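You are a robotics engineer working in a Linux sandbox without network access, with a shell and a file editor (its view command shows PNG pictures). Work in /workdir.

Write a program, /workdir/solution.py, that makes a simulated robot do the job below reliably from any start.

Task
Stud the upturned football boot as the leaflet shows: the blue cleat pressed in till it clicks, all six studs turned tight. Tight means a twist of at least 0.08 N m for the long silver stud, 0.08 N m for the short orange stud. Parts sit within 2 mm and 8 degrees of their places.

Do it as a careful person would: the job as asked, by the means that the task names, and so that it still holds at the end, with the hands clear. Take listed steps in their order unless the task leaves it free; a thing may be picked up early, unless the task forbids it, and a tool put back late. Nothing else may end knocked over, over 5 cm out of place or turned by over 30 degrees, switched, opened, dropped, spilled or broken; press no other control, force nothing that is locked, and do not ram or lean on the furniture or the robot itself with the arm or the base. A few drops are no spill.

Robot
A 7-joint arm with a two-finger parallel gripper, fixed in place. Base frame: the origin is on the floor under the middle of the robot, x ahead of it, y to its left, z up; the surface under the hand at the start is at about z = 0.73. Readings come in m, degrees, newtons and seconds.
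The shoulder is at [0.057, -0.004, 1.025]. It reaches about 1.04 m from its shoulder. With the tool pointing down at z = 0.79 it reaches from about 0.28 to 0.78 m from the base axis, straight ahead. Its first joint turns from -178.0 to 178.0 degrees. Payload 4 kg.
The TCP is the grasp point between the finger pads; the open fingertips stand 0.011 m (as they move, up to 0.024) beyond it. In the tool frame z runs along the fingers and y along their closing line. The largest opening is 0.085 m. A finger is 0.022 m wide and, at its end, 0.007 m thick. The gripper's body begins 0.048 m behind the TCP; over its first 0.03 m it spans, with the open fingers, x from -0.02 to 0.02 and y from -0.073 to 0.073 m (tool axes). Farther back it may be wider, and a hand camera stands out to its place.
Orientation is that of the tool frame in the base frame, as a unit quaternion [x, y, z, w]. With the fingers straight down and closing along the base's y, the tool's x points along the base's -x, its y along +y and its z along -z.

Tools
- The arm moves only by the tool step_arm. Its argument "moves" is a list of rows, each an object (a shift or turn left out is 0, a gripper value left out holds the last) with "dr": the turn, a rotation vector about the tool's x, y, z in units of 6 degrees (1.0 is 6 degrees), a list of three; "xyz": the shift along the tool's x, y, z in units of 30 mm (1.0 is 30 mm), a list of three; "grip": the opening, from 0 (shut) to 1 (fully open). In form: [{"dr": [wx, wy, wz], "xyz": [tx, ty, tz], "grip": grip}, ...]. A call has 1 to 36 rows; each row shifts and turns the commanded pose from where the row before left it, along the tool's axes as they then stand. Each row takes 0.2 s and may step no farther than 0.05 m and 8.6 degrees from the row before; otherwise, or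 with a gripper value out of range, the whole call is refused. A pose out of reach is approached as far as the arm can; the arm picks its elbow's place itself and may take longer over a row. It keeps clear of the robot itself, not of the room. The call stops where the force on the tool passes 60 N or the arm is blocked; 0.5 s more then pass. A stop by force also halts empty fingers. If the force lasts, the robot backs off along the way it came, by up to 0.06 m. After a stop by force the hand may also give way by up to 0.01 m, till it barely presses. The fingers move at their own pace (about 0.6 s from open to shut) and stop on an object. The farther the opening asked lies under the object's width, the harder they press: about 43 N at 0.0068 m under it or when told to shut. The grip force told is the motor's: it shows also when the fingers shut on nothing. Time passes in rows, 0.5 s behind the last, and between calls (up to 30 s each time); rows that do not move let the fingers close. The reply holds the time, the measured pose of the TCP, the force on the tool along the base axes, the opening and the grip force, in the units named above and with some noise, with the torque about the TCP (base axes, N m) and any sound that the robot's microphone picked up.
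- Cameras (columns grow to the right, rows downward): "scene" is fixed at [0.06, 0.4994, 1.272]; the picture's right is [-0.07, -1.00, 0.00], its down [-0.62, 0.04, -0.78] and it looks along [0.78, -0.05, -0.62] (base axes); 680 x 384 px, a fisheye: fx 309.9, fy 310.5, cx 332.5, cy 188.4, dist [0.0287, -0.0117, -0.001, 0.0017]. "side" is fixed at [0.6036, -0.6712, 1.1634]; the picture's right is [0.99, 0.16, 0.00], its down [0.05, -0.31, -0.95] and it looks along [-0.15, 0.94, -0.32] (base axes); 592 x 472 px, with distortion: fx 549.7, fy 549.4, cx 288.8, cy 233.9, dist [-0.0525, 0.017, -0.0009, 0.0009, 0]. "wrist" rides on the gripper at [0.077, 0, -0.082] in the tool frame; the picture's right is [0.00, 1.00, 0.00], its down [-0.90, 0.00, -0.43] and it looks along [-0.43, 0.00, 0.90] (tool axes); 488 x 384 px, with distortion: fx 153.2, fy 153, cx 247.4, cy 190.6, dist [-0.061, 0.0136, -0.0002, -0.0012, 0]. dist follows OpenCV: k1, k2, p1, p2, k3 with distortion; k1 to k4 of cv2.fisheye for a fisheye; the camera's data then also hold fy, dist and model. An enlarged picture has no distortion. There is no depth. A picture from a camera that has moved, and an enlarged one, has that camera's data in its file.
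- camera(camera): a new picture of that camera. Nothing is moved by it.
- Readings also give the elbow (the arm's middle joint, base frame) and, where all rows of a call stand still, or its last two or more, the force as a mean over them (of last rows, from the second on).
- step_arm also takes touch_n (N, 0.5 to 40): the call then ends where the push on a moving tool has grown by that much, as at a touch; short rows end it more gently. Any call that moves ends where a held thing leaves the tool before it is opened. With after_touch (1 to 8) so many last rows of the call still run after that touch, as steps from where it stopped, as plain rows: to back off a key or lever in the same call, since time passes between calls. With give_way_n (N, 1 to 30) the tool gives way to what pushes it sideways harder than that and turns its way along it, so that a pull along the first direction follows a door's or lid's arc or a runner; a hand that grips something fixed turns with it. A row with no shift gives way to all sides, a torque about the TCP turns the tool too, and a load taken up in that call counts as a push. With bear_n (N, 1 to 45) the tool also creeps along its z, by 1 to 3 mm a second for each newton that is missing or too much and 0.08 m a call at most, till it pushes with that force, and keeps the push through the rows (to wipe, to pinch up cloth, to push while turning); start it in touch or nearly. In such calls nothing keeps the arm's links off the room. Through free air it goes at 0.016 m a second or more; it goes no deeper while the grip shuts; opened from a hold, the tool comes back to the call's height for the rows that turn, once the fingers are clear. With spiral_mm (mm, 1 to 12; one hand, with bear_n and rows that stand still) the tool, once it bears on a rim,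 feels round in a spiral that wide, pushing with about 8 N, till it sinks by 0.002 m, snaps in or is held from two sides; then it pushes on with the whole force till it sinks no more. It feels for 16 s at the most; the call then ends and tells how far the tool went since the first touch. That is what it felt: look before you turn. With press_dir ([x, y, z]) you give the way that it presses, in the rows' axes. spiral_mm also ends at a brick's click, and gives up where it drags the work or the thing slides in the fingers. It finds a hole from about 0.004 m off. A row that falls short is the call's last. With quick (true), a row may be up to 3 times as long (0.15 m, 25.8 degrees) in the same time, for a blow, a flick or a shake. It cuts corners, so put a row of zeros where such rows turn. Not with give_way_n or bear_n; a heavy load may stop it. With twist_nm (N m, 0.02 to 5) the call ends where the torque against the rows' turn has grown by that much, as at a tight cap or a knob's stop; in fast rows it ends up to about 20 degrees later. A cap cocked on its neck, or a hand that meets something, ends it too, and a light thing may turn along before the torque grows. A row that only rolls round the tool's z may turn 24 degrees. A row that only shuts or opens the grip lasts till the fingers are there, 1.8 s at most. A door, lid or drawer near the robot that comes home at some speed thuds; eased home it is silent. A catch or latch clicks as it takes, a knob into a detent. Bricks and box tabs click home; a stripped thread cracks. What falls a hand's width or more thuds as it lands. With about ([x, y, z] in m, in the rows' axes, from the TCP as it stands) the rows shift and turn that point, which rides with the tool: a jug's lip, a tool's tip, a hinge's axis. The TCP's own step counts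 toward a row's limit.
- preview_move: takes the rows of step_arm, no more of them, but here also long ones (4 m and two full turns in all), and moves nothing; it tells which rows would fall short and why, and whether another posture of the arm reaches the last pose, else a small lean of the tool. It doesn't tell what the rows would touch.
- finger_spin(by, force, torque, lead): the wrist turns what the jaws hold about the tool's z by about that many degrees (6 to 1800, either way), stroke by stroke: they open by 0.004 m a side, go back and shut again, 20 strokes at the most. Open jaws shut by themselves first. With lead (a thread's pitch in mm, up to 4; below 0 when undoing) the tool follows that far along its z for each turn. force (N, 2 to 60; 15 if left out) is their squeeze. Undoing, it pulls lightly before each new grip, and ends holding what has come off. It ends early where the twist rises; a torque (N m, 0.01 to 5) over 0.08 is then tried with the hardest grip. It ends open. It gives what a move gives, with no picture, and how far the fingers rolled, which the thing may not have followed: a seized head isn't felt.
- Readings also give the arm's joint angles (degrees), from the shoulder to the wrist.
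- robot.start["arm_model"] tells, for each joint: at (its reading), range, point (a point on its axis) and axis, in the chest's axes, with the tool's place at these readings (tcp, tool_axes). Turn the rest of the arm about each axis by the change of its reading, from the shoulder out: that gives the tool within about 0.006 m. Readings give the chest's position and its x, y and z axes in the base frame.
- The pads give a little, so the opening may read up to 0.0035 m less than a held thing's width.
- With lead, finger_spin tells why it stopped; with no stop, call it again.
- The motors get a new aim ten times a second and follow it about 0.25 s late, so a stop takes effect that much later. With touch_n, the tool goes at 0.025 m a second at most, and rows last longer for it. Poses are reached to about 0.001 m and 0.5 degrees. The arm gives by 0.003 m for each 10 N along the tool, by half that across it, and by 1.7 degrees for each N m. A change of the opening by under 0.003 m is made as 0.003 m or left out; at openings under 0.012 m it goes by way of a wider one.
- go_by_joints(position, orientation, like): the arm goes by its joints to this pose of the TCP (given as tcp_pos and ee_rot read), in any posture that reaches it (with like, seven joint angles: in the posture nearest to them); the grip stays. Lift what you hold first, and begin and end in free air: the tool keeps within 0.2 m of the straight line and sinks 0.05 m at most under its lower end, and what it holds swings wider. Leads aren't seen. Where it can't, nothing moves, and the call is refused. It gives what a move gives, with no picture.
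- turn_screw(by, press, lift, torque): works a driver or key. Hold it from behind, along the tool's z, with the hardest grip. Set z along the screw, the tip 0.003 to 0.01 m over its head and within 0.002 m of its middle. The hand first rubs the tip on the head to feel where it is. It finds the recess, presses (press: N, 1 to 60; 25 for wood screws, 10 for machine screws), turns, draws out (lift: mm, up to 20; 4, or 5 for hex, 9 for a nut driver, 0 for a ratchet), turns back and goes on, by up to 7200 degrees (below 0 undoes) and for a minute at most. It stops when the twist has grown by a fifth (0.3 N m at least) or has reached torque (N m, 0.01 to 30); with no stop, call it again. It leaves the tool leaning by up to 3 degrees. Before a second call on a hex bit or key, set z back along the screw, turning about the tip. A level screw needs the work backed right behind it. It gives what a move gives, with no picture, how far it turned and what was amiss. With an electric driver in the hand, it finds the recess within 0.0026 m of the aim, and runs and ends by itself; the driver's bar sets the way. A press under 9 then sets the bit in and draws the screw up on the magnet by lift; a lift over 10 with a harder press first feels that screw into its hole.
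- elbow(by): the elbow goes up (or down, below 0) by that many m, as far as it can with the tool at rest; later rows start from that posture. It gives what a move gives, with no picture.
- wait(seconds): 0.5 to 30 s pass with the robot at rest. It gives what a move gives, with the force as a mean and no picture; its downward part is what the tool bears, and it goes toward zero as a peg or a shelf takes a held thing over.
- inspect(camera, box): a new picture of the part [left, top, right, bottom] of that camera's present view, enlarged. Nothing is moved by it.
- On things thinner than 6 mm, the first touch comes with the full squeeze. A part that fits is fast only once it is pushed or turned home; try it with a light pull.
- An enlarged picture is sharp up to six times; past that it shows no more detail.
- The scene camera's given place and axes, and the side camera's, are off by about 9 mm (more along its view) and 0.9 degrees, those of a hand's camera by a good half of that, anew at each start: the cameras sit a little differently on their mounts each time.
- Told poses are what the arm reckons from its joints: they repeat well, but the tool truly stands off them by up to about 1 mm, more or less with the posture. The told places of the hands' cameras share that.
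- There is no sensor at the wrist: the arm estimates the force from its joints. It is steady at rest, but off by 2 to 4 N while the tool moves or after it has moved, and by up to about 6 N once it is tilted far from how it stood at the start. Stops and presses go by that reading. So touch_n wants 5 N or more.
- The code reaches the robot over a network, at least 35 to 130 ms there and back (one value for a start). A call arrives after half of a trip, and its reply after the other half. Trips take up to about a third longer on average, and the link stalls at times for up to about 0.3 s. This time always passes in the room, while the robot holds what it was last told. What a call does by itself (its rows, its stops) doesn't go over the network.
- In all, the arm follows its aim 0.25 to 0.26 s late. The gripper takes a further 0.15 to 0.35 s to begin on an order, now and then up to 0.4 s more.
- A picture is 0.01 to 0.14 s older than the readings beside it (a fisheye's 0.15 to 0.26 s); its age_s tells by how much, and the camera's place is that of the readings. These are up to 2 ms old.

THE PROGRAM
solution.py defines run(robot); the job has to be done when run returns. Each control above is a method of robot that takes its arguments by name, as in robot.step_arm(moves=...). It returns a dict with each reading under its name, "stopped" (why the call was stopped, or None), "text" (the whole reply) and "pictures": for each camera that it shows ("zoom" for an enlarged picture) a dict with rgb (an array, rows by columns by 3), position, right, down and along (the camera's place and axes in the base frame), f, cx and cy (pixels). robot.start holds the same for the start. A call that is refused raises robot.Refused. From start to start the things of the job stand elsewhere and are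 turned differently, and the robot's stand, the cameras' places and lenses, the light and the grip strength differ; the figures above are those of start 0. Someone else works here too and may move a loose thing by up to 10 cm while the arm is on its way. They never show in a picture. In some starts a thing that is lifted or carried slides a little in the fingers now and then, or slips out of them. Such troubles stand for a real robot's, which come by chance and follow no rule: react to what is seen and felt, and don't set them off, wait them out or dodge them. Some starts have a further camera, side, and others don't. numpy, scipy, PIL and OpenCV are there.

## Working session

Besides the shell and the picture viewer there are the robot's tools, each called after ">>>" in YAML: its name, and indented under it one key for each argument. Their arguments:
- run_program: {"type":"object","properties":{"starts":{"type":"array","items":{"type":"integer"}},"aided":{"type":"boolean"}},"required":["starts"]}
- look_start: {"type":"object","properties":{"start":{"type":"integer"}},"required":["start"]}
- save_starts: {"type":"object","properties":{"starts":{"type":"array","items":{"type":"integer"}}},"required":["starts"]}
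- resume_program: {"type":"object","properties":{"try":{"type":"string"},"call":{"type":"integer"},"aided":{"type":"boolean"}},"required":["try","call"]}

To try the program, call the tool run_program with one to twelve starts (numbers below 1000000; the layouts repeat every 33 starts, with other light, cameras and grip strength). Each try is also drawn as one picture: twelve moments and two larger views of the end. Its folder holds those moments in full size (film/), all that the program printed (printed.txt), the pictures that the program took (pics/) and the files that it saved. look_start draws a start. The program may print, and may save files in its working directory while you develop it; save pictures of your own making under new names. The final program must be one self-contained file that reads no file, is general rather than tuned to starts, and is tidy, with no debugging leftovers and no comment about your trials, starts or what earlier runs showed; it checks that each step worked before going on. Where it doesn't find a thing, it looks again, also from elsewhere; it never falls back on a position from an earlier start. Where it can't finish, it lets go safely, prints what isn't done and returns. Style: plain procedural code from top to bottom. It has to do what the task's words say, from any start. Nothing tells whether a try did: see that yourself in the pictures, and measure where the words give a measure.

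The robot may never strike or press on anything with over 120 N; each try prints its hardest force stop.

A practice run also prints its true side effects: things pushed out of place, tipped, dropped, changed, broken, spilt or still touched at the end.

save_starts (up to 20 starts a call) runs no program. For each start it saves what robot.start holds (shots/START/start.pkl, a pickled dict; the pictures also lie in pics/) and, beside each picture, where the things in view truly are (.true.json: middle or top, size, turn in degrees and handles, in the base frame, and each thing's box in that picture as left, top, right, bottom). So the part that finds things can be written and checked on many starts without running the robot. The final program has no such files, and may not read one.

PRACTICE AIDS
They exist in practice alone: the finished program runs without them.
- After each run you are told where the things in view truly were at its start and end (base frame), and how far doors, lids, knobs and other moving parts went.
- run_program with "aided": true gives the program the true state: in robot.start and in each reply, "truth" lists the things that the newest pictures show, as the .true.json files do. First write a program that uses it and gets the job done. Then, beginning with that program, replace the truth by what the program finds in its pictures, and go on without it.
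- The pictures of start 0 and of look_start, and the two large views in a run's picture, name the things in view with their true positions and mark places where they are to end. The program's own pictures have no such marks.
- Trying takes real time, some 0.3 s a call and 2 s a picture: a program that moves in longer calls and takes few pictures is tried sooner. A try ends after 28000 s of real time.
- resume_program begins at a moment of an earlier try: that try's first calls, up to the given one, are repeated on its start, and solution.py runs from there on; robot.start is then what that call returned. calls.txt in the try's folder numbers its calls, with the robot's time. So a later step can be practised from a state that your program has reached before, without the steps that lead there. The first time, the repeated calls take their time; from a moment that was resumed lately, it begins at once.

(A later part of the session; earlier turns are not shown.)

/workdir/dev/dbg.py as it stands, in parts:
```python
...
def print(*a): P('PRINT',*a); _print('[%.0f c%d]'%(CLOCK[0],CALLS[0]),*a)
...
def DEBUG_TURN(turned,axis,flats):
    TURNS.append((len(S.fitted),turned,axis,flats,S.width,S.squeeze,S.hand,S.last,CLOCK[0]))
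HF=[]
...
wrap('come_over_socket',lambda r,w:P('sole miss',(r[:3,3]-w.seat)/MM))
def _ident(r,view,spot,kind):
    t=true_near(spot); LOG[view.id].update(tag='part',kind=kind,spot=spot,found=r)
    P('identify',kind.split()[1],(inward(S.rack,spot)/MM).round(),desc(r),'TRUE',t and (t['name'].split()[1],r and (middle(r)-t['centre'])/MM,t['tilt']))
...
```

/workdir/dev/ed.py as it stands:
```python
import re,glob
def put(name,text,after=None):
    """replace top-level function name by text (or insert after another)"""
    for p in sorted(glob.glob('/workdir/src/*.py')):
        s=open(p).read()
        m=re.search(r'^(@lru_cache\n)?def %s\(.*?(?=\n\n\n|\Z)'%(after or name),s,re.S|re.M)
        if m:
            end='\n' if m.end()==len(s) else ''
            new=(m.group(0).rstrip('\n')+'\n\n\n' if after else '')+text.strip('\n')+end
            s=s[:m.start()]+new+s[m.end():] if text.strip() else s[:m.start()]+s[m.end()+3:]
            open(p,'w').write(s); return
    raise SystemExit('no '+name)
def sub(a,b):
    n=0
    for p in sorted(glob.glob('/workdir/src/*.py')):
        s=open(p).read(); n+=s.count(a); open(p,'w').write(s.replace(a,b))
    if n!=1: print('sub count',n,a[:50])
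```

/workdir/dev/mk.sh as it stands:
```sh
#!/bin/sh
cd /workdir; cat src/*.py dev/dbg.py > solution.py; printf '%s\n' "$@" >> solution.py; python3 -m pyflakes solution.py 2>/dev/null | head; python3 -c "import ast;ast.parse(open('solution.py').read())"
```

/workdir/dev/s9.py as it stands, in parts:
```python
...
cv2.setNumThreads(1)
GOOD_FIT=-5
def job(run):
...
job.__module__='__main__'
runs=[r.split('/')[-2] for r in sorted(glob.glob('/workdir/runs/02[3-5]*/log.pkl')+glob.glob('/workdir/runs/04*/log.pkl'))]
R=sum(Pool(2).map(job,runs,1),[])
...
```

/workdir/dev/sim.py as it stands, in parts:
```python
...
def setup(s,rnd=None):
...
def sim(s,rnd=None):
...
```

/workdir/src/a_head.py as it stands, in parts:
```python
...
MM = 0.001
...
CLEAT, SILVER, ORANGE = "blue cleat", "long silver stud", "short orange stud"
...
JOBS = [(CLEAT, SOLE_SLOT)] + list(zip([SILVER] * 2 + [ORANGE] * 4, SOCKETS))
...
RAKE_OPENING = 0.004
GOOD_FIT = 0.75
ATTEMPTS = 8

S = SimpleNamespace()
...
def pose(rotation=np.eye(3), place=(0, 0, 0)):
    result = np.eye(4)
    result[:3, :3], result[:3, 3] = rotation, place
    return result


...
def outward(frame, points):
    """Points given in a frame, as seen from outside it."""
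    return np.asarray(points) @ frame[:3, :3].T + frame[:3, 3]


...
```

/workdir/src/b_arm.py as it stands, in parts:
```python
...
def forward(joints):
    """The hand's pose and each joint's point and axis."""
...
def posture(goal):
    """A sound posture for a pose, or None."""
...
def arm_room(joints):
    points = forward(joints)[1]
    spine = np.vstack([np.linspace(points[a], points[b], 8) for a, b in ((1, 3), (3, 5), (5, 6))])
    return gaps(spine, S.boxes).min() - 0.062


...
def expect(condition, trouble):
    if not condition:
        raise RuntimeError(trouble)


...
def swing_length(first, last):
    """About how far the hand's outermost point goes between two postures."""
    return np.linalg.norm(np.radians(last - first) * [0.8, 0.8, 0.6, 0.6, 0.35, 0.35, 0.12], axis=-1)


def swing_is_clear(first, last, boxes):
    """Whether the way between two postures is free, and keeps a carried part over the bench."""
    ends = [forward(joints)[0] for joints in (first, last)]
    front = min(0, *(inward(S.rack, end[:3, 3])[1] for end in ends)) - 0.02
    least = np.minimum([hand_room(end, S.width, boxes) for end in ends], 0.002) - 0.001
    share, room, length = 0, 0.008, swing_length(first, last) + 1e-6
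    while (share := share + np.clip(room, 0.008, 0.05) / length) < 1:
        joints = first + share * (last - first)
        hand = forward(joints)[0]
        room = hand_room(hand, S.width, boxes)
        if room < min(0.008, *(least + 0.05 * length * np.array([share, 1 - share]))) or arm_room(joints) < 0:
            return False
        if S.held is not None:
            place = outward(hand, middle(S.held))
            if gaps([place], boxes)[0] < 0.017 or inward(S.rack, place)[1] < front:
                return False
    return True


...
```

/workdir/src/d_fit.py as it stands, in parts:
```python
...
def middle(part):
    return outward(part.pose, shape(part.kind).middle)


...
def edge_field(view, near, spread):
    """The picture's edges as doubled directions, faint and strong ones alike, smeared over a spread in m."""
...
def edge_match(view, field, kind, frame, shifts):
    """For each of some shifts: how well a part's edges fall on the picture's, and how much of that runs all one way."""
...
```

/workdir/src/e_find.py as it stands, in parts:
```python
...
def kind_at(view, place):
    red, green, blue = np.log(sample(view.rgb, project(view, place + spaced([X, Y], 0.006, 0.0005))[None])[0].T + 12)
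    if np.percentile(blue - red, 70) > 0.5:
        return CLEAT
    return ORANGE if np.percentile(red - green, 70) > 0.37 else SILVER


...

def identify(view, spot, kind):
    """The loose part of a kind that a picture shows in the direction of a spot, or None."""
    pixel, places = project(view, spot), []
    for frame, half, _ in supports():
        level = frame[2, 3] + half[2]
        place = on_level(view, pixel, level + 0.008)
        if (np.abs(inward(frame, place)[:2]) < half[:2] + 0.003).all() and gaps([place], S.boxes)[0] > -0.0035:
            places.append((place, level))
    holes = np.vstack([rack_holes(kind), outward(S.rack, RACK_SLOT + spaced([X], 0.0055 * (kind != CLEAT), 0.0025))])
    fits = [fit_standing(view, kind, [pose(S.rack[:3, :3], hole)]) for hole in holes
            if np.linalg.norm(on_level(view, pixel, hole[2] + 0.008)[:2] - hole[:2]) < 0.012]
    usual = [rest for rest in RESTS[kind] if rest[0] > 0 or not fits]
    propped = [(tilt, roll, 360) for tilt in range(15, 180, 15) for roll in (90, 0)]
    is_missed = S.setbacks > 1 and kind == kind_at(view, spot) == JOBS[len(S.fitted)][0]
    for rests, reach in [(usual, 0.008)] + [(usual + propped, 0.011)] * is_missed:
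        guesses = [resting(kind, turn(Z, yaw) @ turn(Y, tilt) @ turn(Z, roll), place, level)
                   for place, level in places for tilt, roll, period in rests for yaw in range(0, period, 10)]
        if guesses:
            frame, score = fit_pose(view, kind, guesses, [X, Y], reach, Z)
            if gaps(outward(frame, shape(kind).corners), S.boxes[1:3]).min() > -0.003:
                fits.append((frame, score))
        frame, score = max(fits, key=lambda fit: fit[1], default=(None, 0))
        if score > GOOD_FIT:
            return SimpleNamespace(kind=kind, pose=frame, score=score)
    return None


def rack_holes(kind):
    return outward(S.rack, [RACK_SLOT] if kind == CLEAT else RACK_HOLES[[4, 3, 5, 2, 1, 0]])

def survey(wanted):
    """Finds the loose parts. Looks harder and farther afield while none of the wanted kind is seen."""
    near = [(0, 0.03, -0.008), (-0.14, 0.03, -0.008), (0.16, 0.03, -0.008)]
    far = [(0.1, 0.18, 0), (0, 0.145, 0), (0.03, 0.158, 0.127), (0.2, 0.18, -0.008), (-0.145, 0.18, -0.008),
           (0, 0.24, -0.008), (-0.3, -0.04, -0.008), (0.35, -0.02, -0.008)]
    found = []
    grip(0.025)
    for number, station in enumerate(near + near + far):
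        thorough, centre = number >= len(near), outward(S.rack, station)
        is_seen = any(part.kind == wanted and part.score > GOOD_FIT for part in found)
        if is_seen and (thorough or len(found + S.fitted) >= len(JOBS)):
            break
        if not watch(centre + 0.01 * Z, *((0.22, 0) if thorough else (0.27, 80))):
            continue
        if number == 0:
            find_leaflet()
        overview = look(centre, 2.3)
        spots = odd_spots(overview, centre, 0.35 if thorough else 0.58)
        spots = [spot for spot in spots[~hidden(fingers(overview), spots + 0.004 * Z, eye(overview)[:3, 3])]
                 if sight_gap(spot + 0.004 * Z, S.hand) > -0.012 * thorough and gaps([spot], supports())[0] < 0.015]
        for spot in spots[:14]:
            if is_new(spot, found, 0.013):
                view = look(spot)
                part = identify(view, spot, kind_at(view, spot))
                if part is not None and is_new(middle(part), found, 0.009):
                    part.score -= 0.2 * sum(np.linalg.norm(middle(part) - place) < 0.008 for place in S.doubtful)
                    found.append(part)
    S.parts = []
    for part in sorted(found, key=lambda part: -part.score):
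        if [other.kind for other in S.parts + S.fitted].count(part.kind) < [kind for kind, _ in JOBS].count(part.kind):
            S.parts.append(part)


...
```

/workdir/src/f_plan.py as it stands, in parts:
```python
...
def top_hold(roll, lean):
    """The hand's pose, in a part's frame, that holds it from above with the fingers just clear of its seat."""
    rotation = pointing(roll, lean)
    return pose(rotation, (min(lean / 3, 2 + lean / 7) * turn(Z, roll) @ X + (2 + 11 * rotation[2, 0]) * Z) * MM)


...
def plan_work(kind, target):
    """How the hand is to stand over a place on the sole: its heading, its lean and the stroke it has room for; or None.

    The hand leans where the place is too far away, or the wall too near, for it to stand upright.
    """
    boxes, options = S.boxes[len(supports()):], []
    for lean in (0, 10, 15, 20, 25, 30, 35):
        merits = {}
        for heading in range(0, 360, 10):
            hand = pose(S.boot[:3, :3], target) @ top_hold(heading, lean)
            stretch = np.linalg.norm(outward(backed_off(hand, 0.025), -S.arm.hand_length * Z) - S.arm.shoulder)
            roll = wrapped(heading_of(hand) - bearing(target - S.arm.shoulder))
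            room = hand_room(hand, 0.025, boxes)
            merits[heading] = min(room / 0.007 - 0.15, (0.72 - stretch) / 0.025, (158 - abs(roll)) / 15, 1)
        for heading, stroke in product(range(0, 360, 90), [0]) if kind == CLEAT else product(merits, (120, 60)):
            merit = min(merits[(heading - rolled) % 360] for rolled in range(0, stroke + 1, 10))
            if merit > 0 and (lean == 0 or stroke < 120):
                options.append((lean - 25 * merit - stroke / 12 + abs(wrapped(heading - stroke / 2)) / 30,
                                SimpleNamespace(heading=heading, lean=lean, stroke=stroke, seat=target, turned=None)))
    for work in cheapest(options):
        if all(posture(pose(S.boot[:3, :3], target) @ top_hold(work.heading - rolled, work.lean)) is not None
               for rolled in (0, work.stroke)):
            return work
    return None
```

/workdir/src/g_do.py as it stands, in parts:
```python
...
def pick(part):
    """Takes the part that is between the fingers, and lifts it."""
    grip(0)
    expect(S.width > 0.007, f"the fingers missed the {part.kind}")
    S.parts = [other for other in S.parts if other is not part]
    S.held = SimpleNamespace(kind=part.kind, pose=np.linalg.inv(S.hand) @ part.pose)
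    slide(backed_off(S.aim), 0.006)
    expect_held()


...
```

View /workdir/v/a.png

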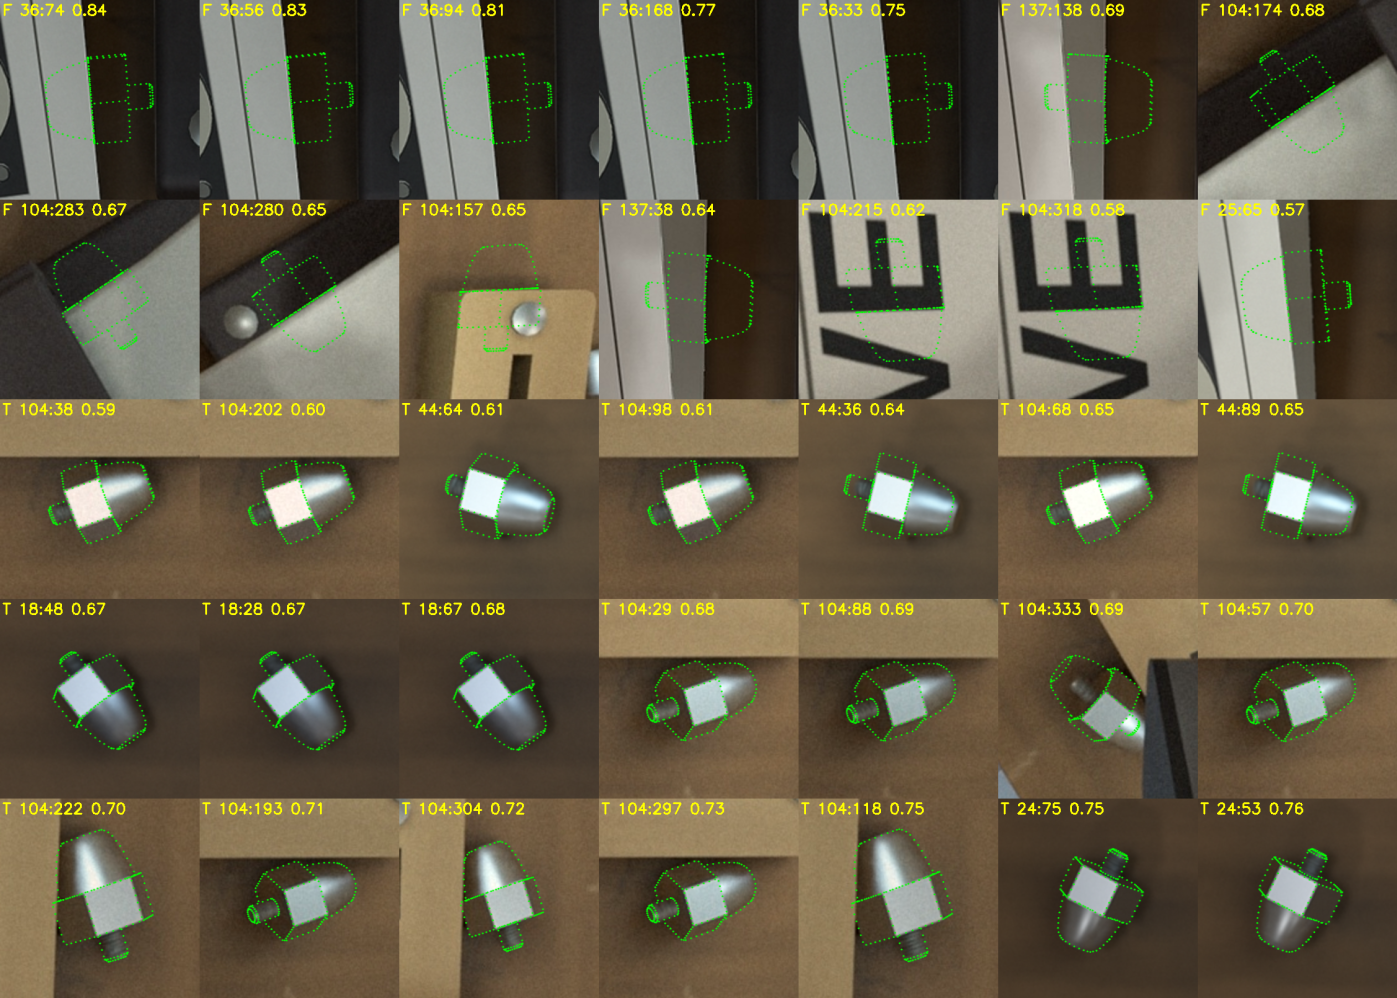

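```bash
cd /workdir && sed -i 's/GOOD_FIT=-5/GOOD_FIT=0/' dev/s9.py; time OMP_NUM_THREADS=1 timeout 570 python3 dev/s9.py
```

```text
multiprocessing.pool.RemoteTraceback: 
"""
Traceback (most recent call last):
  File "/workdir/dev/s9.py", line 7, in job
    V=load(run); S.setbacks=0; S.boxes=furniture(); out=[]; n=0
                                       ~~~~~~~~~^^
  File "/workdir/src/b_arm.py", line 72, in furniture
    leaflet = [block(S.rack, (-650, -130), (-60, 265), (-20, 260))]
                     ^^^^^^
AttributeError: 'types.SimpleNamespace' object has no attribute 'rack'
"""

The above exception was the direct cause of the following exception:

Traceback (most recent call last):
  File "/workdir/dev/s9.py", line 20, in <module>
    R=sum(Pool(2).map(job,runs,1),[])
          ~~~~~~~~~~~^^^^^^^^^^^^
AttributeError: 'types.SimpleNamespace' object has no attribute 'rack'

real	5m59.230s
user	11m25.501s
sys	0m4.484s
```

```bash
cd /workdir && sed -i 's#runs/04\*/#runs/048*/#' dev/s9.py; time OMP_NUM_THREADS=1 timeout 570 python3 dev/s9.py
```

```text
real	5m55.190s
user	11m1.594s
sys	0m4.947s
```

View /workdir/v/a.png

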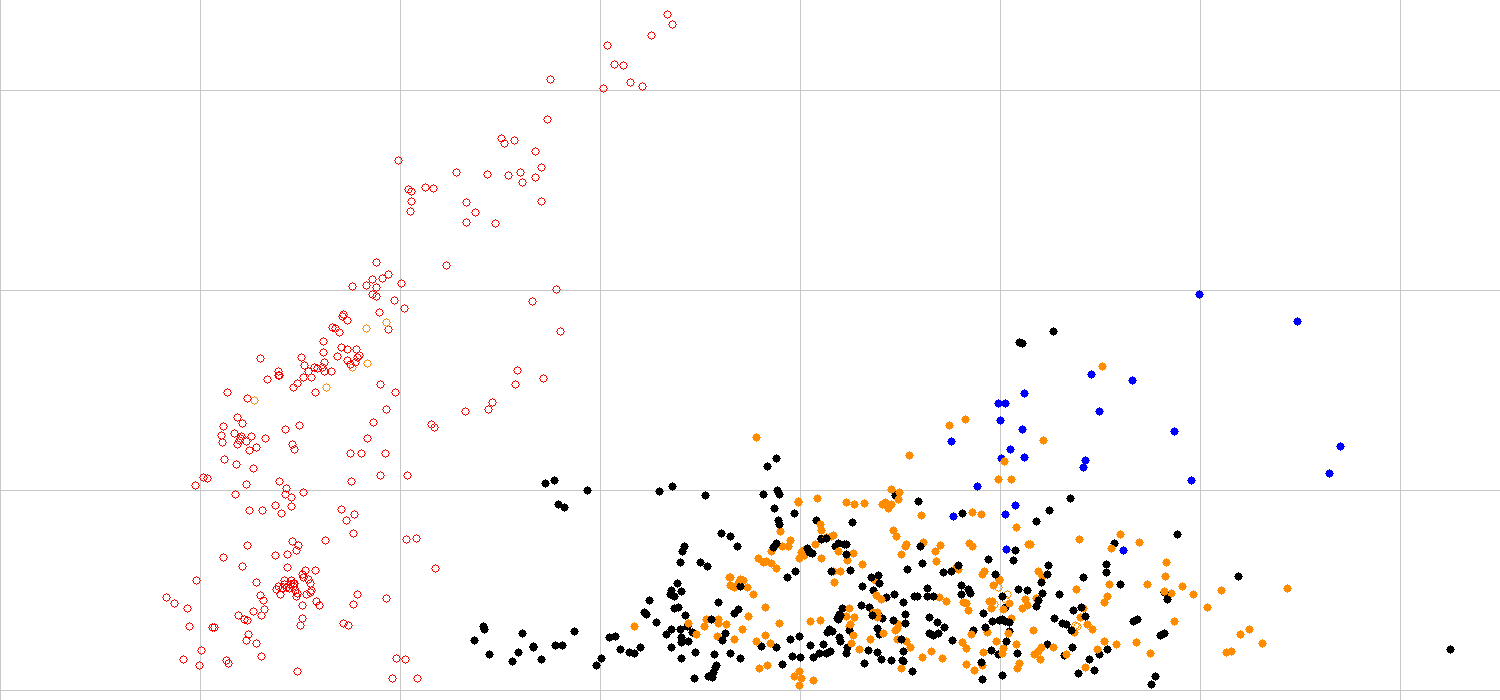

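```bash
cd /workdir && cat > /tmp/e.py <<'EOF'
exec(open('/workdir/dev/ed.py').read())
sub('''GOOD_FIT = 0.75
ATTEMPTS = 8
''','''GOOD_FIT, FAIR_FIT = 0.75, 0.65
FAINT_FIT = 0.53                # enough for a silver stud from afar, whose faces mirror the bench
ATTEMPTS = 12
''')
sub('''def identify(view, spot, kind):
    """The loose part of a kind that a picture shows in the direction of a spot, or None."""
''','''def identify(view, spot, kind, least=FAIR_FIT):
    """The loose part of a kind that a picture shows in the direction of a spot, or None.

    Edges that run all one way count half, since any straight rim gives those.
    """
''')
sub('''        if score > GOOD_FIT:
            return SimpleNamespace(kind=kind, pose=frame, score=score)
    return None
''','''        if score > GOOD_FIT:
            break
    if not fits:
        return None
    _, (one_way,) = edge_match(view, edge_field(view, frame[:3, 3], 0), kind, frame, np.zeros((1, 3)))
    return SimpleNamespace(kind=kind, pose=frame, score=score) if score - one_way / 2 > least else None
''')
sub("is_seen = any(part.kind == wanted and part.score > GOOD_FIT for part in found)","is_seen = any(part.kind == wanted and part.score > FAINT_FIT for part in found)")
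sub('''                part = identify(view, spot, kind_at(view, spot))
''','''                kind = kind_at(view, spot)
                part = identify(view, spot, kind, FAINT_FIT if kind == SILVER else FAIR_FIT)
''')
sub('''        if [other.kind for other in S.parts + S.fitted].count(part.kind) < [kind for kind, _ in JOBS].count(part.kind):
            S.parts.append(part)
''','''        missing = [kind for kind, _ in JOBS[len(S.fitted):]].count(part.kind)
        if [other.kind for other in S.parts].count(part.kind) < (missing if part.score > FAINT_FIT else min(missing, 1)):
            S.parts.append(part)
''')
sub('''        if [other.kind for other in S.parts].count(part.kind) < (missing if part.score > FAINT_FIT else min(missing, 1)):
''','''        better = [other.kind for other in S.parts].count(part.kind)
        if better < missing and (part.score > FAINT_FIT or not better):
''')
sub('''    expect(S.width > 0.007, f"the fingers missed the {part.kind}")
''','''    if S.width < 0.007:
        S.doubtful.append(middle(part))
        raise RuntimeError(f"the fingers missed the {part.kind}")
''')
put('after_stroke','''
def after_stroke(joints, work):
    """About the posture in which a stroke ends: the arm shares a turn among its joints, so the elbow swings out."""
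    shares = np.array([1, 1, 1, 1, 1, 1, 1 if work.lean else 0.55])
    for _ in range(0, work.stroke, 5):
        hand, points, axes = forward(joints)
        jacobian = np.c_[np.cross(axes, hand[:3, 3] - points), axes].T
        joints = joints - 5 * shares * np.linalg.pinv(jacobian * shares)[:, 5]
    return joints
''',after='raking')
sub('''        if all(posture(pose(S.boot[:3, :3], target) @ top_hold(work.heading - rolled, work.lean)) is not None
               for rolled in (0, work.stroke)):
            return work
''','''        first, last = (posture(pose(S.boot[:3, :3], target) @ top_hold(work.heading - rolled, work.lean))
                       for rolled in (0, work.stroke))
        if first is not None and last is not None and arm_room(after_stroke(first, work)) > 0:
            return work
''')
sub('''    share, room, length = 0, 0.008, swing_length(first, last) + 1e-6
''','''    least_arm = min(arm_room(first), 0)
    share, room, length = 0, 0.008, swing_length(first, last) + 1e-6
''')
sub('''        if room < min(0.008, *(least + 0.05 * length * np.array([share, 1 - share]))) or arm_room(joints) < 0:
''','''        if room < min(0.008, *(least + 0.05 * length * np.array([share, 1 - share]))) or arm_room(joints) < least_arm:
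''')
EOF
python3 /tmp/e.py; awk 'length>120 {print FILENAME":"FNR}' src/*.py
sed -i 's/S.hand,S.last,CLOCK\[0\]))/S.hand,S.last,CLOCK[0],S.joints))/; s/def _ident(r,view,spot,kind):/def _ident(r,view,spot,kind,*a):/' dev/dbg.py
cat > dev/w2.py <<'EOF'
__name__='x'
exec(open('/workdir/dev/sim.py').read())
new=after_stroke
for s in range(33):
    setup(s); out=''
    for kind,t in JOBS[1:]:
        after_stroke=lambda j,w:j; a=plan_work(kind,outward(S.boot,t))
        after_stroke=new; b=plan_work(kind,outward(S.boot,t))
        d=lambda w: w and '%d/%d/%d'%(w.heading,w.lean,w.stroke)
        r=b and round(arm_room(new(posture(pose(S.boot[:3,:3],b.seat)@top_hold(b.heading,b.lean)),b))/MM)
        out+=' %s(%s)'%(d(b),r) if d(a)==d(b) else ' [%s -> %s(%s)]'%(d(a),d(b),r)
    print(s,out)
EOF
OMP_NUM_THREADS=1 python3 dev/w2.py
```

```text
0  20/0/60(22) 60/0/120(55) 10/0/60(13) 60/0/120(64) 20/0/60(23) 60/0/120(63)
1  20/0/60(22) 60/0/120(45) 10/0/60(13) 60/0/120(66) 20/0/60(23) 60/0/120(64)
2  20/0/60(22) 60/0/120(29) 60/25/60(9) 60/0/120(69) 70/20/60(30) 60/10/60(68)
3  350/0/60(20) 60/0/120(42) 10/0/60(14) 60/0/120(65) 20/0/60(24) 60/0/120(65)
4  20/0/60(19) 60/0/120(35) 10/0/60(14) 60/0/120(66) 20/0/120(21) 60/0/120(66)
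5  160/30/60(55) 40/0/120(19) 60/25/60(8) 60/0/120(68) 60/20/60(19) 60/10/60(68)
6  20/0/60(13) 60/0/120(29) 10/0/60(13) 60/0/120(65) 20/0/60(23) 60/0/120(64)
7  20/0/60(22) 60/0/120(45) 10/0/60(14) 60/0/120(67) 30/0/120(22) 60/0/120(66)
8  20/0/60(22) 60/0/120(33) 10/0/60(14) 60/0/120(65) 20/0/120(21) 60/0/120(66)
9  0/0/60(15) 60/0/120(34) 10/0/60(13) 60/0/120(66) 20/0/60(23) 60/0/120(64)
10  20/0/60(17) 60/0/120(39) 10/0/60(13) 60/0/120(65) 20/0/60(23) 60/0/120(64)
11  20/0/60(22) 60/0/120(50) 20/0/60(15) 60/0/120(68) 60/20/60(19) 60/0/120(69)
12  20/0/60(22) 60/0/120(46) 10/0/60(14) 60/0/120(66) 30/0/120(22) 60/0/120(66)
13  20/0/60(21) 60/0/120(38) 60/25/60(10) 60/0/120(69) 70/20/60(30) 50/10/60(58)
14  None(None) 150/30/60(78) 80/25/60(32) 70/10/60(75) 90/20/60(50) 80/15/60(83)
15  20/0/60(22) 60/0/120(21) 10/0/60(13) 60/0/120(65) 20/0/60(23) 60/0/120(64)
16  20/0/60(16) [60/0/120 -> 30/0/60(10)] 10/0/60(13) 60/0/120(17) 20/0/60(23) 60/0/120(46)
17  20/0/60(22) 60/0/120(30) 10/0/60(14) 60/0/120(66) 20/0/60(24) 60/0/120(66)
18  20/0/60(23) 60/0/120(57) 60/25/60(10) 60/0/120(70) 80/20/60(40) 80/10/60(79)
19  160/20/60(65) 160/15/60(85) 280/0/120(15) 110/0/120(73) 260/0/60(24) 100/0/120(71)
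20  20/0/60(18) 60/0/120(32) 10/0/60(13) 60/0/120(64) 20/0/60(23) 60/0/120(64)
21  20/0/60(22) 60/0/120(51) 60/25/60(9) 60/0/120(69) 70/20/60(30) 70/10/60(74)
22  20/0/60(22) 60/0/120(41) 10/0/60(14) 60/0/120(66) 50/15/60(5) 60/0/120(68)
23  20/0/60(22) 60/0/120(37) 10/0/60(13) 60/0/120(65) 20/0/60(23) 60/0/120(63)
24  20/0/60(20) 60/0/120(28) 60/25/60(9) 60/0/120(69) 70/20/60(30) 70/10/60(74)
25  20/0/60(16) 60/0/120(39) 60/25/60(10) 60/0/120(69) 70/20/60(30) 50/10/60(58)
26  20/0/60(11) 40/0/120(23) 10/0/60(14) 60/0/120(66) 20/0/120(21) 60/0/120(66)
27  130/20/60(61) 120/10/60(76) 100/25/60(61) 90/0/120(72) 20/0/60(24) 80/0/120(69)
28  20/0/60(21) 60/0/120(51) 10/0/60(14) 60/0/120(65) 40/10/60(1) 60/0/120(66)
29  20/0/60(22) 60/0/120(49) 60/25/60(10) 60/0/120(69) 70/20/60(30) 60/10/60(68)
30  20/0/60(22) 60/0/120(53) 10/0/60(13) 60/0/120(65) 20/0/60(23) 60/0/120(64)
31  170/30/60(75) 20/0/60(36) 10/0/60(14) 60/0/120(66) 20/0/60(23) 60/0/120(65)
32  150/25/60(63) 120/10/60(55) 100/25/60(61) 90/0/120(72) 20/0/60(24) 80/0/120(69)
```

```bash
cd /workdir && OMP_NUM_THREADS=1 python3 dev/sim.py "[14,16]"; sh dev/mk.sh; rm -rf runs/04[678]_*/pics
```

```text
14 S/15 LS/35' LS/0' S/25' S/10' LS/20' LS/15'  SHIFTED 50s
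16 LS/0 S/0' LS/0' S/0' S/0 LS/0' LS/0  53s
```

>>> run_program:
  starts: [116,117,118,119,120,121,122,123,124,125,126,127]
  aided: true

```text
start 116: the program ran to its end; ended at 2391 s after 1918 calls; force stops 0; side effects: none; picture: runs/049_start116/film.png
truly, at the start (base frame, m): blue centre cleat middle [0.532, 0.084, 0.736], turned -31.0 degrees; long silver stud middle [0.68, -0.024, 0.738], turned -120.0 degrees; long silver stud middle [0.491, -0.012, 0.738], turned -22.0 degrees; short orange stud middle [0.518, 0.135, 0.738], turned 19.0 degrees; short orange stud middle [0.392, 0.128, 0.738], turned 32.0 degrees; short orange stud middle [0.642, -0.002, 0.738], turned -102.0 degrees; short orange stud middle [0.686, -0.111, 0.738], turned 54.0 degrees; boot leaflet middle [0.337, 0.368, 0.863], turned -43.0 degrees; yellow sneaker middle [0.078, 0.643, 1.038], turned -135.0 degrees
truly, at the end (base frame, m): blue centre cleat middle [0.691, 0.078, 0.866], turned 135.0 degrees; long silver stud middle [0.57, 0.17, 0.87], turned -135.0 degrees; long silver stud middle [0.6, 0.201, 0.87], turned -175.0 degrees; short orange stud middle [0.731, 0.069, 0.867], turned -174.0 degrees; short orange stud middle [0.697, 0.036, 0.867], turned -135.0 degrees; short orange stud middle [0.649, 0.081, 0.867], turned -134.0 degrees; short orange stud middle [0.69, 0.122, 0.867], turned -126.0 degrees; black heel tip middle [0.771, -0.162, 0.745], turned 45.0 degrees
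[2391 c1918] The cleat is in and the studs are tight.
end t=2391 real=1877 calls=1918 views=156 fitted=7

start 117: the program ran to its end; ended at 1675 s after 1278 calls; force stops 0; side effects: none; picture: runs/049_start117/film.png
truly, at the start (base frame, m): blue centre cleat middle [0.63, 0.113, 0.736], turned 171.0 degrees; long silver stud middle [0.441, 0.217, 0.738], turned -99.0 degrees; long silver stud middle [0.771, 0.023, 0.738], turned 67.0 degrees; short orange stud middle [0.793, -0.03, 0.738], turned -56.0 degrees; short orange stud middle [0.613, 0.035, 0.738], turned 175.0 degrees; short orange stud middle [0.725, 0.06, 0.738], turned 9.0 degrees; short orange stud middle [0.571, 0.251, 0.738], turned -62.0 degrees
truly, at the end (base frame, m): blue centre cleat middle [0.584, 0.166, 0.736], turned -180.0 degrees; long silver stud middle [0.441, 0.217, 0.738], turned -99.0 degrees; long silver stud middle [0.771, 0.023, 0.738], turned 67.0 degrees; short orange stud middle [0.842, -0.004, 0.738], turned -56.0 degrees; short orange stud middle [0.613, 0.035, 0.738], turned 175.0 degrees; short orange stud middle [0.725, 0.06, 0.738], turned 9.0 degrees; short orange stud middle [0.571, 0.251, 0.738], turned -62.0 degrees
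[114 c76] Setback: the blue cleat is not where it was seen.
[141 c104] Setback: the blue cleat is not where it was seen.
[172 c132] Setback: the blue cleat is not where it was seen.
[213 c158] Setback: the blue cleat is not where it was seen.
[248 c182] Setback: the blue cleat is not where it was seen.
[470 c336] Setback: the blue cleat is not where it was seen.
[666 c495] Setback: the blue cleat is not where it was seen.
[864 c646] Setback: the blue cleat is not where it was seen.
[1073 c799] Setback: the blue cleat is not where it was seen.
[1278 c964] Setback: the blue cleat is not where it was seen.
[1468 c1122] Setback: the blue cleat is not where it was seen.
[1665 c1272] Setback: the blue cleat is not where it was seen.
[1675 c1278] Not done, still to be fitted: blue cleat, long silver stud, long silver stud, short orange stud, short orange stud, short orange stud, short orange stud.
end t=1675 real=2247 calls=1278 views=852 fitted=0

start 118: the program ran to its end; ended at 2817 s after 1981 calls; force stops 0; side effects: none; picture: runs/049_start118/film.png
truly, at the start (base frame, m): blue centre cleat middle [0.586, 0.254, 0.736], turned -55.0 degrees; long silver stud middle [0.395, 0.391, 0.738], turned -48.0 degrees; long silver stud middle [0.455, 0.253, 0.738], turned 56.0 degrees; short orange stud middle [0.467, 0.348, 0.738], turned 25.0 degrees; short orange stud middle [0.506, 0.517, 0.738], turned 30.0 degrees; short orange stud middle [0.518, 0.476, 0.738], turned 5.0 degrees; short orange stud middle [0.392, 0.487, 0.738], turned 130.0 degrees; worn heel tip middle [0.493, 0.022, 0.87], turned 0.0 degrees; worn heel tip middle [0.493, -0.082, 0.87], turned 0.0 degrees; black heel tip middle [0.481, 0.14, 0.745], turned 0.0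 degrees; black heel tip middle [0.547, 0.14, 0.745], turned 0.0 degrees; yellow tray middle [0.515, -0.23, 0.744], turned -90.0 degrees
truly, at the end (base frame, m): blue centre cleat middle [0.594, 0.367, 0.866], turned 90.0 degrees; long silver stud middle [0.616, 0.518, 0.87], turned 150.0 degrees; long silver stud middle [0.573, 0.518, 0.87], turned 160.0 degrees; short orange stud middle [0.567, 0.398, 0.867], turned 110.0 degrees; short orange stud middle [0.615, 0.332, 0.867], turned 140.0 degrees; short orange stud middle [0.568, 0.332, 0.867], turned -141.0 degrees; short orange stud middle [0.625, 0.399, 0.867], turned 160.0 degrees; black heel tip middle [0.481, 0.14, 0.745], turned 0.0 degrees; black heel tip middle [0.547, 0.14, 0.745], turned 0.0 degrees; worn heel tip middle [0.493, 0.022, 0.87], turned 0.0 degrees
[2817 c1981] The cleat is in and the studs are tight.
end t=2817 real=2153 calls=1981 views=174 fitted=7

start 119: the program ran to its end; ended at 2558 s after 2068 calls; force stops 0; side effects: none; picture: runs/049_start119/film.png
truly, at the start (base frame, m): blue centre cleat middle [0.528, 0.038, 0.736], turned -164.0 degrees; long silver stud middle [0.358, 0.148, 0.738], turned -112.0 degrees; long silver stud middle [0.471, 0.133, 0.738], turned 29.0 degrees; short orange stud middle [0.582, 0.022, 0.738], turned 84.0 degrees; short orange stud middle [0.638, -0.212, 0.738], turned 134.0 degrees; short orange stud middle [0.608, -0.082, 0.738], turned -27.0 degrees; short orange stud middle [0.699, -0.134, 0.738], turned -35.0 degrees; boot leaflet middle [0.341, 0.361, 0.863], turned -48.0 degrees
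truly, at the end (base frame, m): blue centre cleat middle [0.656, 0.043, 0.866], turned 135.0 degrees; long silver stud middle [0.565, 0.166, 0.87], turned -175.0 degrees; long silver stud middle [0.534, 0.135, 0.87], turned -135.0 degrees; short orange stud middle [0.614, 0.046, 0.867], turned -135.0 degrees; short orange stud middle [0.655, 0.087, 0.867], turned -125.0 degrees; short orange stud middle [0.695, 0.034, 0.867], turned -175.0 degrees; short orange stud middle [0.662, 0.0, 0.867], turned -135.0 degrees; black heel tip middle [0.736, -0.197, 0.745], turned 45.0 degrees; black heel tip middle [0.783, -0.151, 0.745], turned 45.0 degrees
[2558 c2068] The cleat is in and the studs are tight.
end t=2558 real=2099 calls=2068 views=209 fitted=7

start 120: the program ran to its end; ended at 2838 s after 2054 calls; force stops 0; side effects: none; picture: runs/049_start120/film.png
truly, at the start (base frame, m): blue centre cleat middle [0.676, 0.053, 0.736], turned 133.0 degrees; long silver stud middle [0.77, -0.095, 0.738], turned 150.0 degrees; long silver stud middle [0.717, -0.165, 0.738], turned 82.0 degrees; short orange stud middle [0.55, 0.117, 0.738], turned -113.0 degrees; short orange stud middle [0.709, -0.005, 0.738], turned -71.0 degrees; short orange stud middle [0.649, 0.094, 0.738], turned -76.0 degrees; short orange stud middle [0.552, 0.015, 0.738], turned 40.0 degrees
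truly, at the end (base frame, m): blue centre cleat middle [0.762, 0.078, 0.866], turned -46.0 degrees; long silver stud middle [0.671, 0.201, 0.87], turned -174.0 degrees; long silver stud middle [0.64, 0.17, 0.87], turned -135.0 degrees; short orange stud middle [0.768, 0.036, 0.867], turned -125.0 degrees; short orange stud middle [0.72, 0.081, 0.867], turned -135.0 degrees; short orange stud middle [0.801, 0.069, 0.867], turned -125.0 degrees; short orange stud middle [0.761, 0.122, 0.867], turned -135.0 degrees; black heel tip middle [0.842, -0.162, 0.745], turned 45.0 degrees; black heel tip middle [0.889, -0.115, 0.745], turned 45.0 degrees
[181 c101] Setback: the arm was stopped on its way: the held thing left the tool; the commanded pose is now the measured one.
[2838 c2054] The cleat is in and the studs are tight.
end t=2838 real=2198 calls=2054 views=189 fitted=7

start 121: the program ran to its end; ended at 3725 s after 1170 calls; force stops 0; side effects: none; picture: runs/049_start121/film.png
truly, at the start (base frame, m): blue centre cleat middle [0.42, 0.117, 0.736], turned 174.0 degrees; long silver stud middle [0.583, 0.052, 0.738], turned -42.0 degrees; long silver stud middle [0.454, 0.023, 0.738], turned -40.0 degrees; short orange stud middle [0.54, -0.041, 0.738], turned -129.0 degrees; short orange stud middle [0.533, 0.063, 0.738], turned 138.0 degrees; short orange stud middle [0.688, -0.196, 0.738], turned 121.0 degrees; short orange stud middle [0.642, -0.015, 0.738], turned 118.0 degrees
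truly, at the end (base frame, m): blue centre cleat middle [0.726, 0.043, 0.866], turned 135.0 degrees; long silver stud middle [0.765, -0.115, 0.738], turned -26.0 degrees; long silver stud middle [0.636, 0.166, 0.87], turned -115.0 degrees; short orange stud middle [0.54, -0.041, 0.738], turned -129.0 degrees; short orange stud middle [0.533, 0.063, 0.738], turned 138.0 degrees; short orange stud middle [0.688, -0.196, 0.738], turned 121.0 degrees; short orange stud middle [0.642, -0.015, 0.738], turned 118.0 degrees; boot leaflet middle [0.399, 0.393, 0.863], turned -49.0 degrees
[634 c481] Setback: the fingers missed the long silver stud.
[674 c504] Setback: the fingers missed the long silver stud.
[721 c534] Setback: the fingers missed the long silver stud.
[1303 c647] Setback: the hand cannot get at a long silver stud.
[1897 c747] Setback: the long silver stud is not where it was seen.
[2449 c846] Setback: the long silver stud is not where it was seen.
[2936 c938] Setback: the long silver stud is not where it was seen.
[3503 c1039] Setback: the long silver stud is not where it was seen.
[3573 c1071] Setback: the fingers missed the long silver stud.
[3618 c1101] Setback: the fingers missed the long silver stud.
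[3670 c1132] Setback: the fingers missed the long silver stud.
[3714 c1164] Setback: the fingers missed the long silver stud.
[3725 c1170] Not done, still to be fitted: long silver stud, short orange stud, short orange stud, short orange stud, short orange stud.
end t=3725 real=4569 calls=1170 views=483 fitted=2

start 122: the program ran to its end; ended at 2381 s after 2060 calls; force stops 0; side effects: none; picture: runs/049_start122/film.png
truly, at the start (base frame, m): blue centre cleat middle [0.642, -0.083, 0.736], turned 127.0 degrees; long silver stud middle [0.437, 0.164, 0.738], turned -20.0 degrees; long silver stud middle [0.334, 0.135, 0.738], turned 111.0 degrees; short orange stud middle [0.447, 0.11, 0.738], turned -153.0 degrees; short orange stud middle [0.58, -0.176, 0.738], turned 110.0 degrees; short orange stud middle [0.593, -0.056, 0.738], turned 52.0 degrees; short orange stud middle [0.526, -0.103, 0.738], turned 171.0 degrees; worn heel tip middle [0.792, -0.237, 0.87], turned 45.0 degrees; black heel tip middle [0.701, -0.162, 0.745], turned 45.0 degrees
truly, at the end (base frame, m): blue centre cleat middle [0.62, 0.078, 0.866], turned 135.0 degrees; long silver stud middle [0.499, 0.171, 0.87], turned 165.0 degrees; long silver stud middle [0.529, 0.201, 0.87], turned -175.0 degrees; short orange stud middle [0.579, 0.082, 0.867], turned -135.0 degrees; short orange stud middle [0.62, 0.123, 0.867], turned -125.0 degrees; short orange stud middle [0.66, 0.069, 0.867], turned -175.0 degrees; short orange stud middle [0.627, 0.036, 0.867], turned -75.0 degrees; black heel tip middle [0.701, -0.162, 0.745], turned 45.0 degrees; black heel tip middle [0.747, -0.115, 0.745], turned 45.0 degrees
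[2380 c2060] The cleat is in and the studs are tight.
end t=2380 real=1931 calls=2060 views=232 fitted=7

start 123: the program ran to its end; ended at 2946 s after 2140 calls; force stops 0; side effects: none; picture: runs/049_start123/film.png
truly, at the start (base frame, m): blue centre cleat middle [0.713, -0.02, 0.736], turned 157.0 degrees; long silver stud middle [0.446, 0.151, 0.738], turned -163.0 degrees; long silver stud middle [0.578, -0.023, 0.738], turned -118.0 degrees; short orange stud middle [0.705, -0.086, 0.75], turned 9.0 degrees; short orange stud middle [0.548, 0.142, 0.738], turned -100.0 degrees; short orange stud middle [0.595, 0.136, 0.738], turned -90.0 degrees; short orange stud middle [0.562, 0.177, 0.738], turned -176.0 degrees; boot leaflet middle [0.424, 0.369, 0.863], turned -42.0 degrees
truly, at the end (base frame, m): blue centre cleat middle [0.762, 0.078, 0.866], turned -45.0 degrees; long silver stud middle [0.64, 0.17, 0.87], turned -135.0 degrees; long silver stud middle [0.671, 0.201, 0.87], turned -55.0 degrees; short orange stud middle [0.761, 0.122, 0.867], turned -15.0 degrees; short orange stud middle [0.72, 0.081, 0.867], turned -135.0 degrees; short orange stud middle [0.801, 0.069, 0.867], turned 175.0 degrees; short orange stud middle [0.768, 0.036, 0.867], turned -5.0 degrees; black heel tip middle [0.842, -0.162, 0.745], turned 45.0 degrees; black heel tip middle [0.889, -0.115, 0.745], turned 45.0 degrees; worn heel tip middle [0.934, -0.237, 0.87], turned 45.0 degrees
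[178 c103] Setback: the cleat did not stay in its slot.
[1584 c1184] Setback: the hand was stopped while turning: stopped in row 3: the held thing left the tool; the commanded pose is now the measured one.
[1602 c1200] Setback: the hand was stopped while turning: stopped in row 3: the held thing left the tool; the commanded pose is now the measured one.
[2411 c1783] Setback: the hand was stopped while turning: stopped in row 3: the held thing left the tool; the commanded pose is now the measured one.
[2946 c2140] The cleat is in and the studs are tight.
end t=2946 real=2322 calls=2140 views=249 fitted=7

start 124: the program ran to its end; ended at 1685 s after 1170 calls; force stops 0; side effects: none; picture: runs/049_start124/film.png
truly, at the start (base frame, m): blue centre cleat middle [0.721, -0.008, 0.736], turned 65.0 degrees; long silver stud middle [0.652, 0.115, 0.738], turned 101.0 degrees; long silver stud middle [0.598, 0.041, 0.738], turned -101.0 degrees; short orange stud middle [0.6, 0.144, 0.738], turned 134.0 degrees; short orange stud middle [0.441, 0.286, 0.738], turned 80.0 degrees; short orange stud middle [0.417, 0.234, 0.738], turned 65.0 degrees; short orange stud middle [0.57, 0.159, 0.738], turned 117.0 degrees
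truly, at the end (base frame, m): blue centre cleat middle [0.844, 0.17, 0.736], turned 133.0 degrees; long silver stud middle [0.652, 0.115, 0.738], turned 101.0 degrees; long silver stud middle [0.598, 0.041, 0.738], turned -101.0 degrees; short orange stud middle [0.6, 0.144, 0.738], turned 134.0 degrees; short orange stud middle [0.441, 0.286, 0.738], turned 80.0 degrees; short orange stud middle [0.417, 0.234, 0.738], turned 65.0 degrees; short orange stud middle [0.57, 0.159, 0.738], turned 117.0 degrees; boot leaflet middle [0.413, 0.512, 0.863], turned -45.0 degrees
[114 c79] Setback: the blue cleat did not stay where it was put.
[218 c132] Setback: the arm was stopped on its way: the held thing left the tool; the commanded pose is now the measured one.
[280 c170] Setback: the hand cannot get at a blue cleat.
[344 c225] Setback: the hand cannot get at a blue cleat.
[432 c281] Setback: the hand cannot get at a blue cleat.
[516 c346] Setback: the hand cannot get at a blue cleat.
[718 c486] Setback: the hand cannot get at a blue cleat.
[894 c622] Setback: the hand cannot get at a blue cleat.
[1099 c758] Setback: the hand cannot get at a blue cleat.
[1280 c893] Setback: the hand cannot get at a blue cleat.
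[1477 c1027] Setback: the hand cannot get at a blue cleat.
[1673 c1164] Setback: the hand cannot get at a blue cleat.
[1684 c1170] Not done, still to be fitted: blue cleat, long silver stud, long silver stud, short orange stud, short orange stud, short orange stud, short orange stud.
end t=1684 real=2100 calls=1170 views=759 fitted=0

start 125: the program ran to its end; ended at 2518 s after 2001 calls; force stops 0; side effects: none; picture: runs/049_start125/film.png
truly, at the start (base frame, m): blue centre cleat middle [0.654, -0.017, 0.736], turned 176.0 degrees; long silver stud middle [0.468, 0.038, 0.738], turned 121.0 degrees; long silver stud middle [0.526, 0.086, 0.738], turned 69.0 degrees; short orange stud middle [0.583, 0.048, 0.738], turned -148.0 degrees; short orange stud middle [0.396, 0.125, 0.738], turned 84.0 degrees; short orange stud middle [0.369, 0.17, 0.738], turned 104.0 degrees; short orange stud middle [0.623, -0.135, 0.738], turned -29.0 degrees
truly, at the end (base frame, m): blue centre cleat middle [0.691, 0.078, 0.866], turned 135.0 degrees; long silver stud middle [0.6, 0.201, 0.87], turned -154.0 degrees; long silver stud middle [0.57, 0.17, 0.87], turned -155.0 degrees; short orange stud middle [0.731, 0.069, 0.867], turned -175.0 degrees; short orange stud middle [0.69, 0.122, 0.867], turned -125.0 degrees; short orange stud middle [0.649, 0.081, 0.867], turned -135.0 degrees; short orange stud middle [0.697, 0.036, 0.867], turned -135.0 degrees; black heel tip middle [0.771, -0.162, 0.745], turned 45.0 degrees; black heel tip middle [0.818, -0.115, 0.745], turned 45.0 degrees; worn heel tip middle [0.863, -0.237, 0.87], turned 45.0 degrees
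[2518 c2001] The cleat is in and the studs are tight.
end t=2518 real=1983 calls=2001 views=172 fitted=7

start 126: the program ran to its end; ended at 2593 s after 2037 calls; force stops 0; side effects: none; picture: runs/049_start126/film.png
truly, at the start (base frame, m): blue centre cleat middle [0.09, -0.654, 0.736], turned -125.0 degrees; long silver stud middle [0.391, -0.444, 0.738], turned -57.0 degrees; long silver stud middle [0.491, -0.476, 0.738], turned 137.0 degrees; short orange stud middle [0.377, -0.563, 0.738], turned 73.0 degrees; short orange stud middle [0.297, -0.546, 0.738], turned -168.0 degrees; short orange stud middle [0.338, -0.456, 0.738], turned 74.0 degrees; short orange stud middle [0.33, -0.523, 0.738], turned -41.0 degrees; worn heel tip middle [-0.128, -0.543, 0.87], turned -90.0 degrees; worn heel tip middle [-0.232, -0.543, 0.87], turned -90.0 degrees; black heel tip middle [-0.01, -0.531, 0.745], turned -90.0 degrees; black heel tip middle [-0.01, -0.597, 0.745], turned -90.0 degrees
truly, at the end (base frame, m): blue centre cleat middle [0.217, -0.644, 0.866], turned 0.0 degrees; long silver stud middle [0.368, -0.666, 0.87], turned 99.0 degrees; long silver stud middle [0.368, -0.623, 0.87], turned 90.0 degrees; short orange stud middle [0.182, -0.665, 0.867], turned 50.0 degrees; short orange stud middle [0.182, -0.618, 0.867], turned 109.0 degrees; short orange stud middle [0.248, -0.675, 0.867], turned 69.0 degrees; short orange stud middle [0.248, -0.617, 0.867], turned 120.0 degrees; black heel tip middle [-0.01, -0.531, 0.745], turned -90.0 degrees; black heel tip middle [-0.01, -0.597, 0.745], turned -90.0 degrees
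[2593 c2037] The cleat is in and the studs are tight.
end t=2593 real=1996 calls=2037 views=164 fitted=7

start 127: the program ran to its end; ended at 2358 s after 1881 calls; force stops 0; side effects: none; picture: runs/049_start127/film.png
truly, at the start (base frame, m): blue centre cleat middle [0.47, -0.405, 0.736], turned -33.0 degrees; long silver stud middle [0.351, -0.408, 0.738], turned 141.0 degrees; long silver stud middle [0.461, -0.281, 0.738], turned -152.0 degrees; short orange stud middle [0.449, -0.351, 0.738], turned 157.0 degrees; short orange stud middle [0.338, -0.443, 0.738], turned 103.0 degrees; short orange stud middle [0.348, -0.241, 0.738], turned -175.0 degrees; short orange stud middle [0.431, -0.159, 0.738], turned -142.0 degrees; boot leaflet middle [0.559, 0.01, 0.863], turned -90.0 degrees
truly, at the end (base frame, m): blue centre cleat middle [0.544, -0.433, 0.866], turned 90.0 degrees; long silver stud middle [0.523, -0.282, 0.87], turned 180.0 degrees; long silver stud middle [0.566, -0.282, 0.87], turned -160.0 degrees; short orange stud middle [0.518, -0.468, 0.867], turned 180.0 degrees; short orange stud middle [0.565, -0.468, 0.867], turned 160.0 degrees; short orange stud middle [0.575, -0.401, 0.867], turned 130.0 degrees; short orange stud middle [0.517, -0.401, 0.867], turned 180.0 degrees; black heel tip middle [0.431, -0.66, 0.745], turned 0.0 degrees
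[2358 c1881] The cleat is in and the studs are tight.
end t=2358 real=1899 calls=1881 views=188 fitted=7
```

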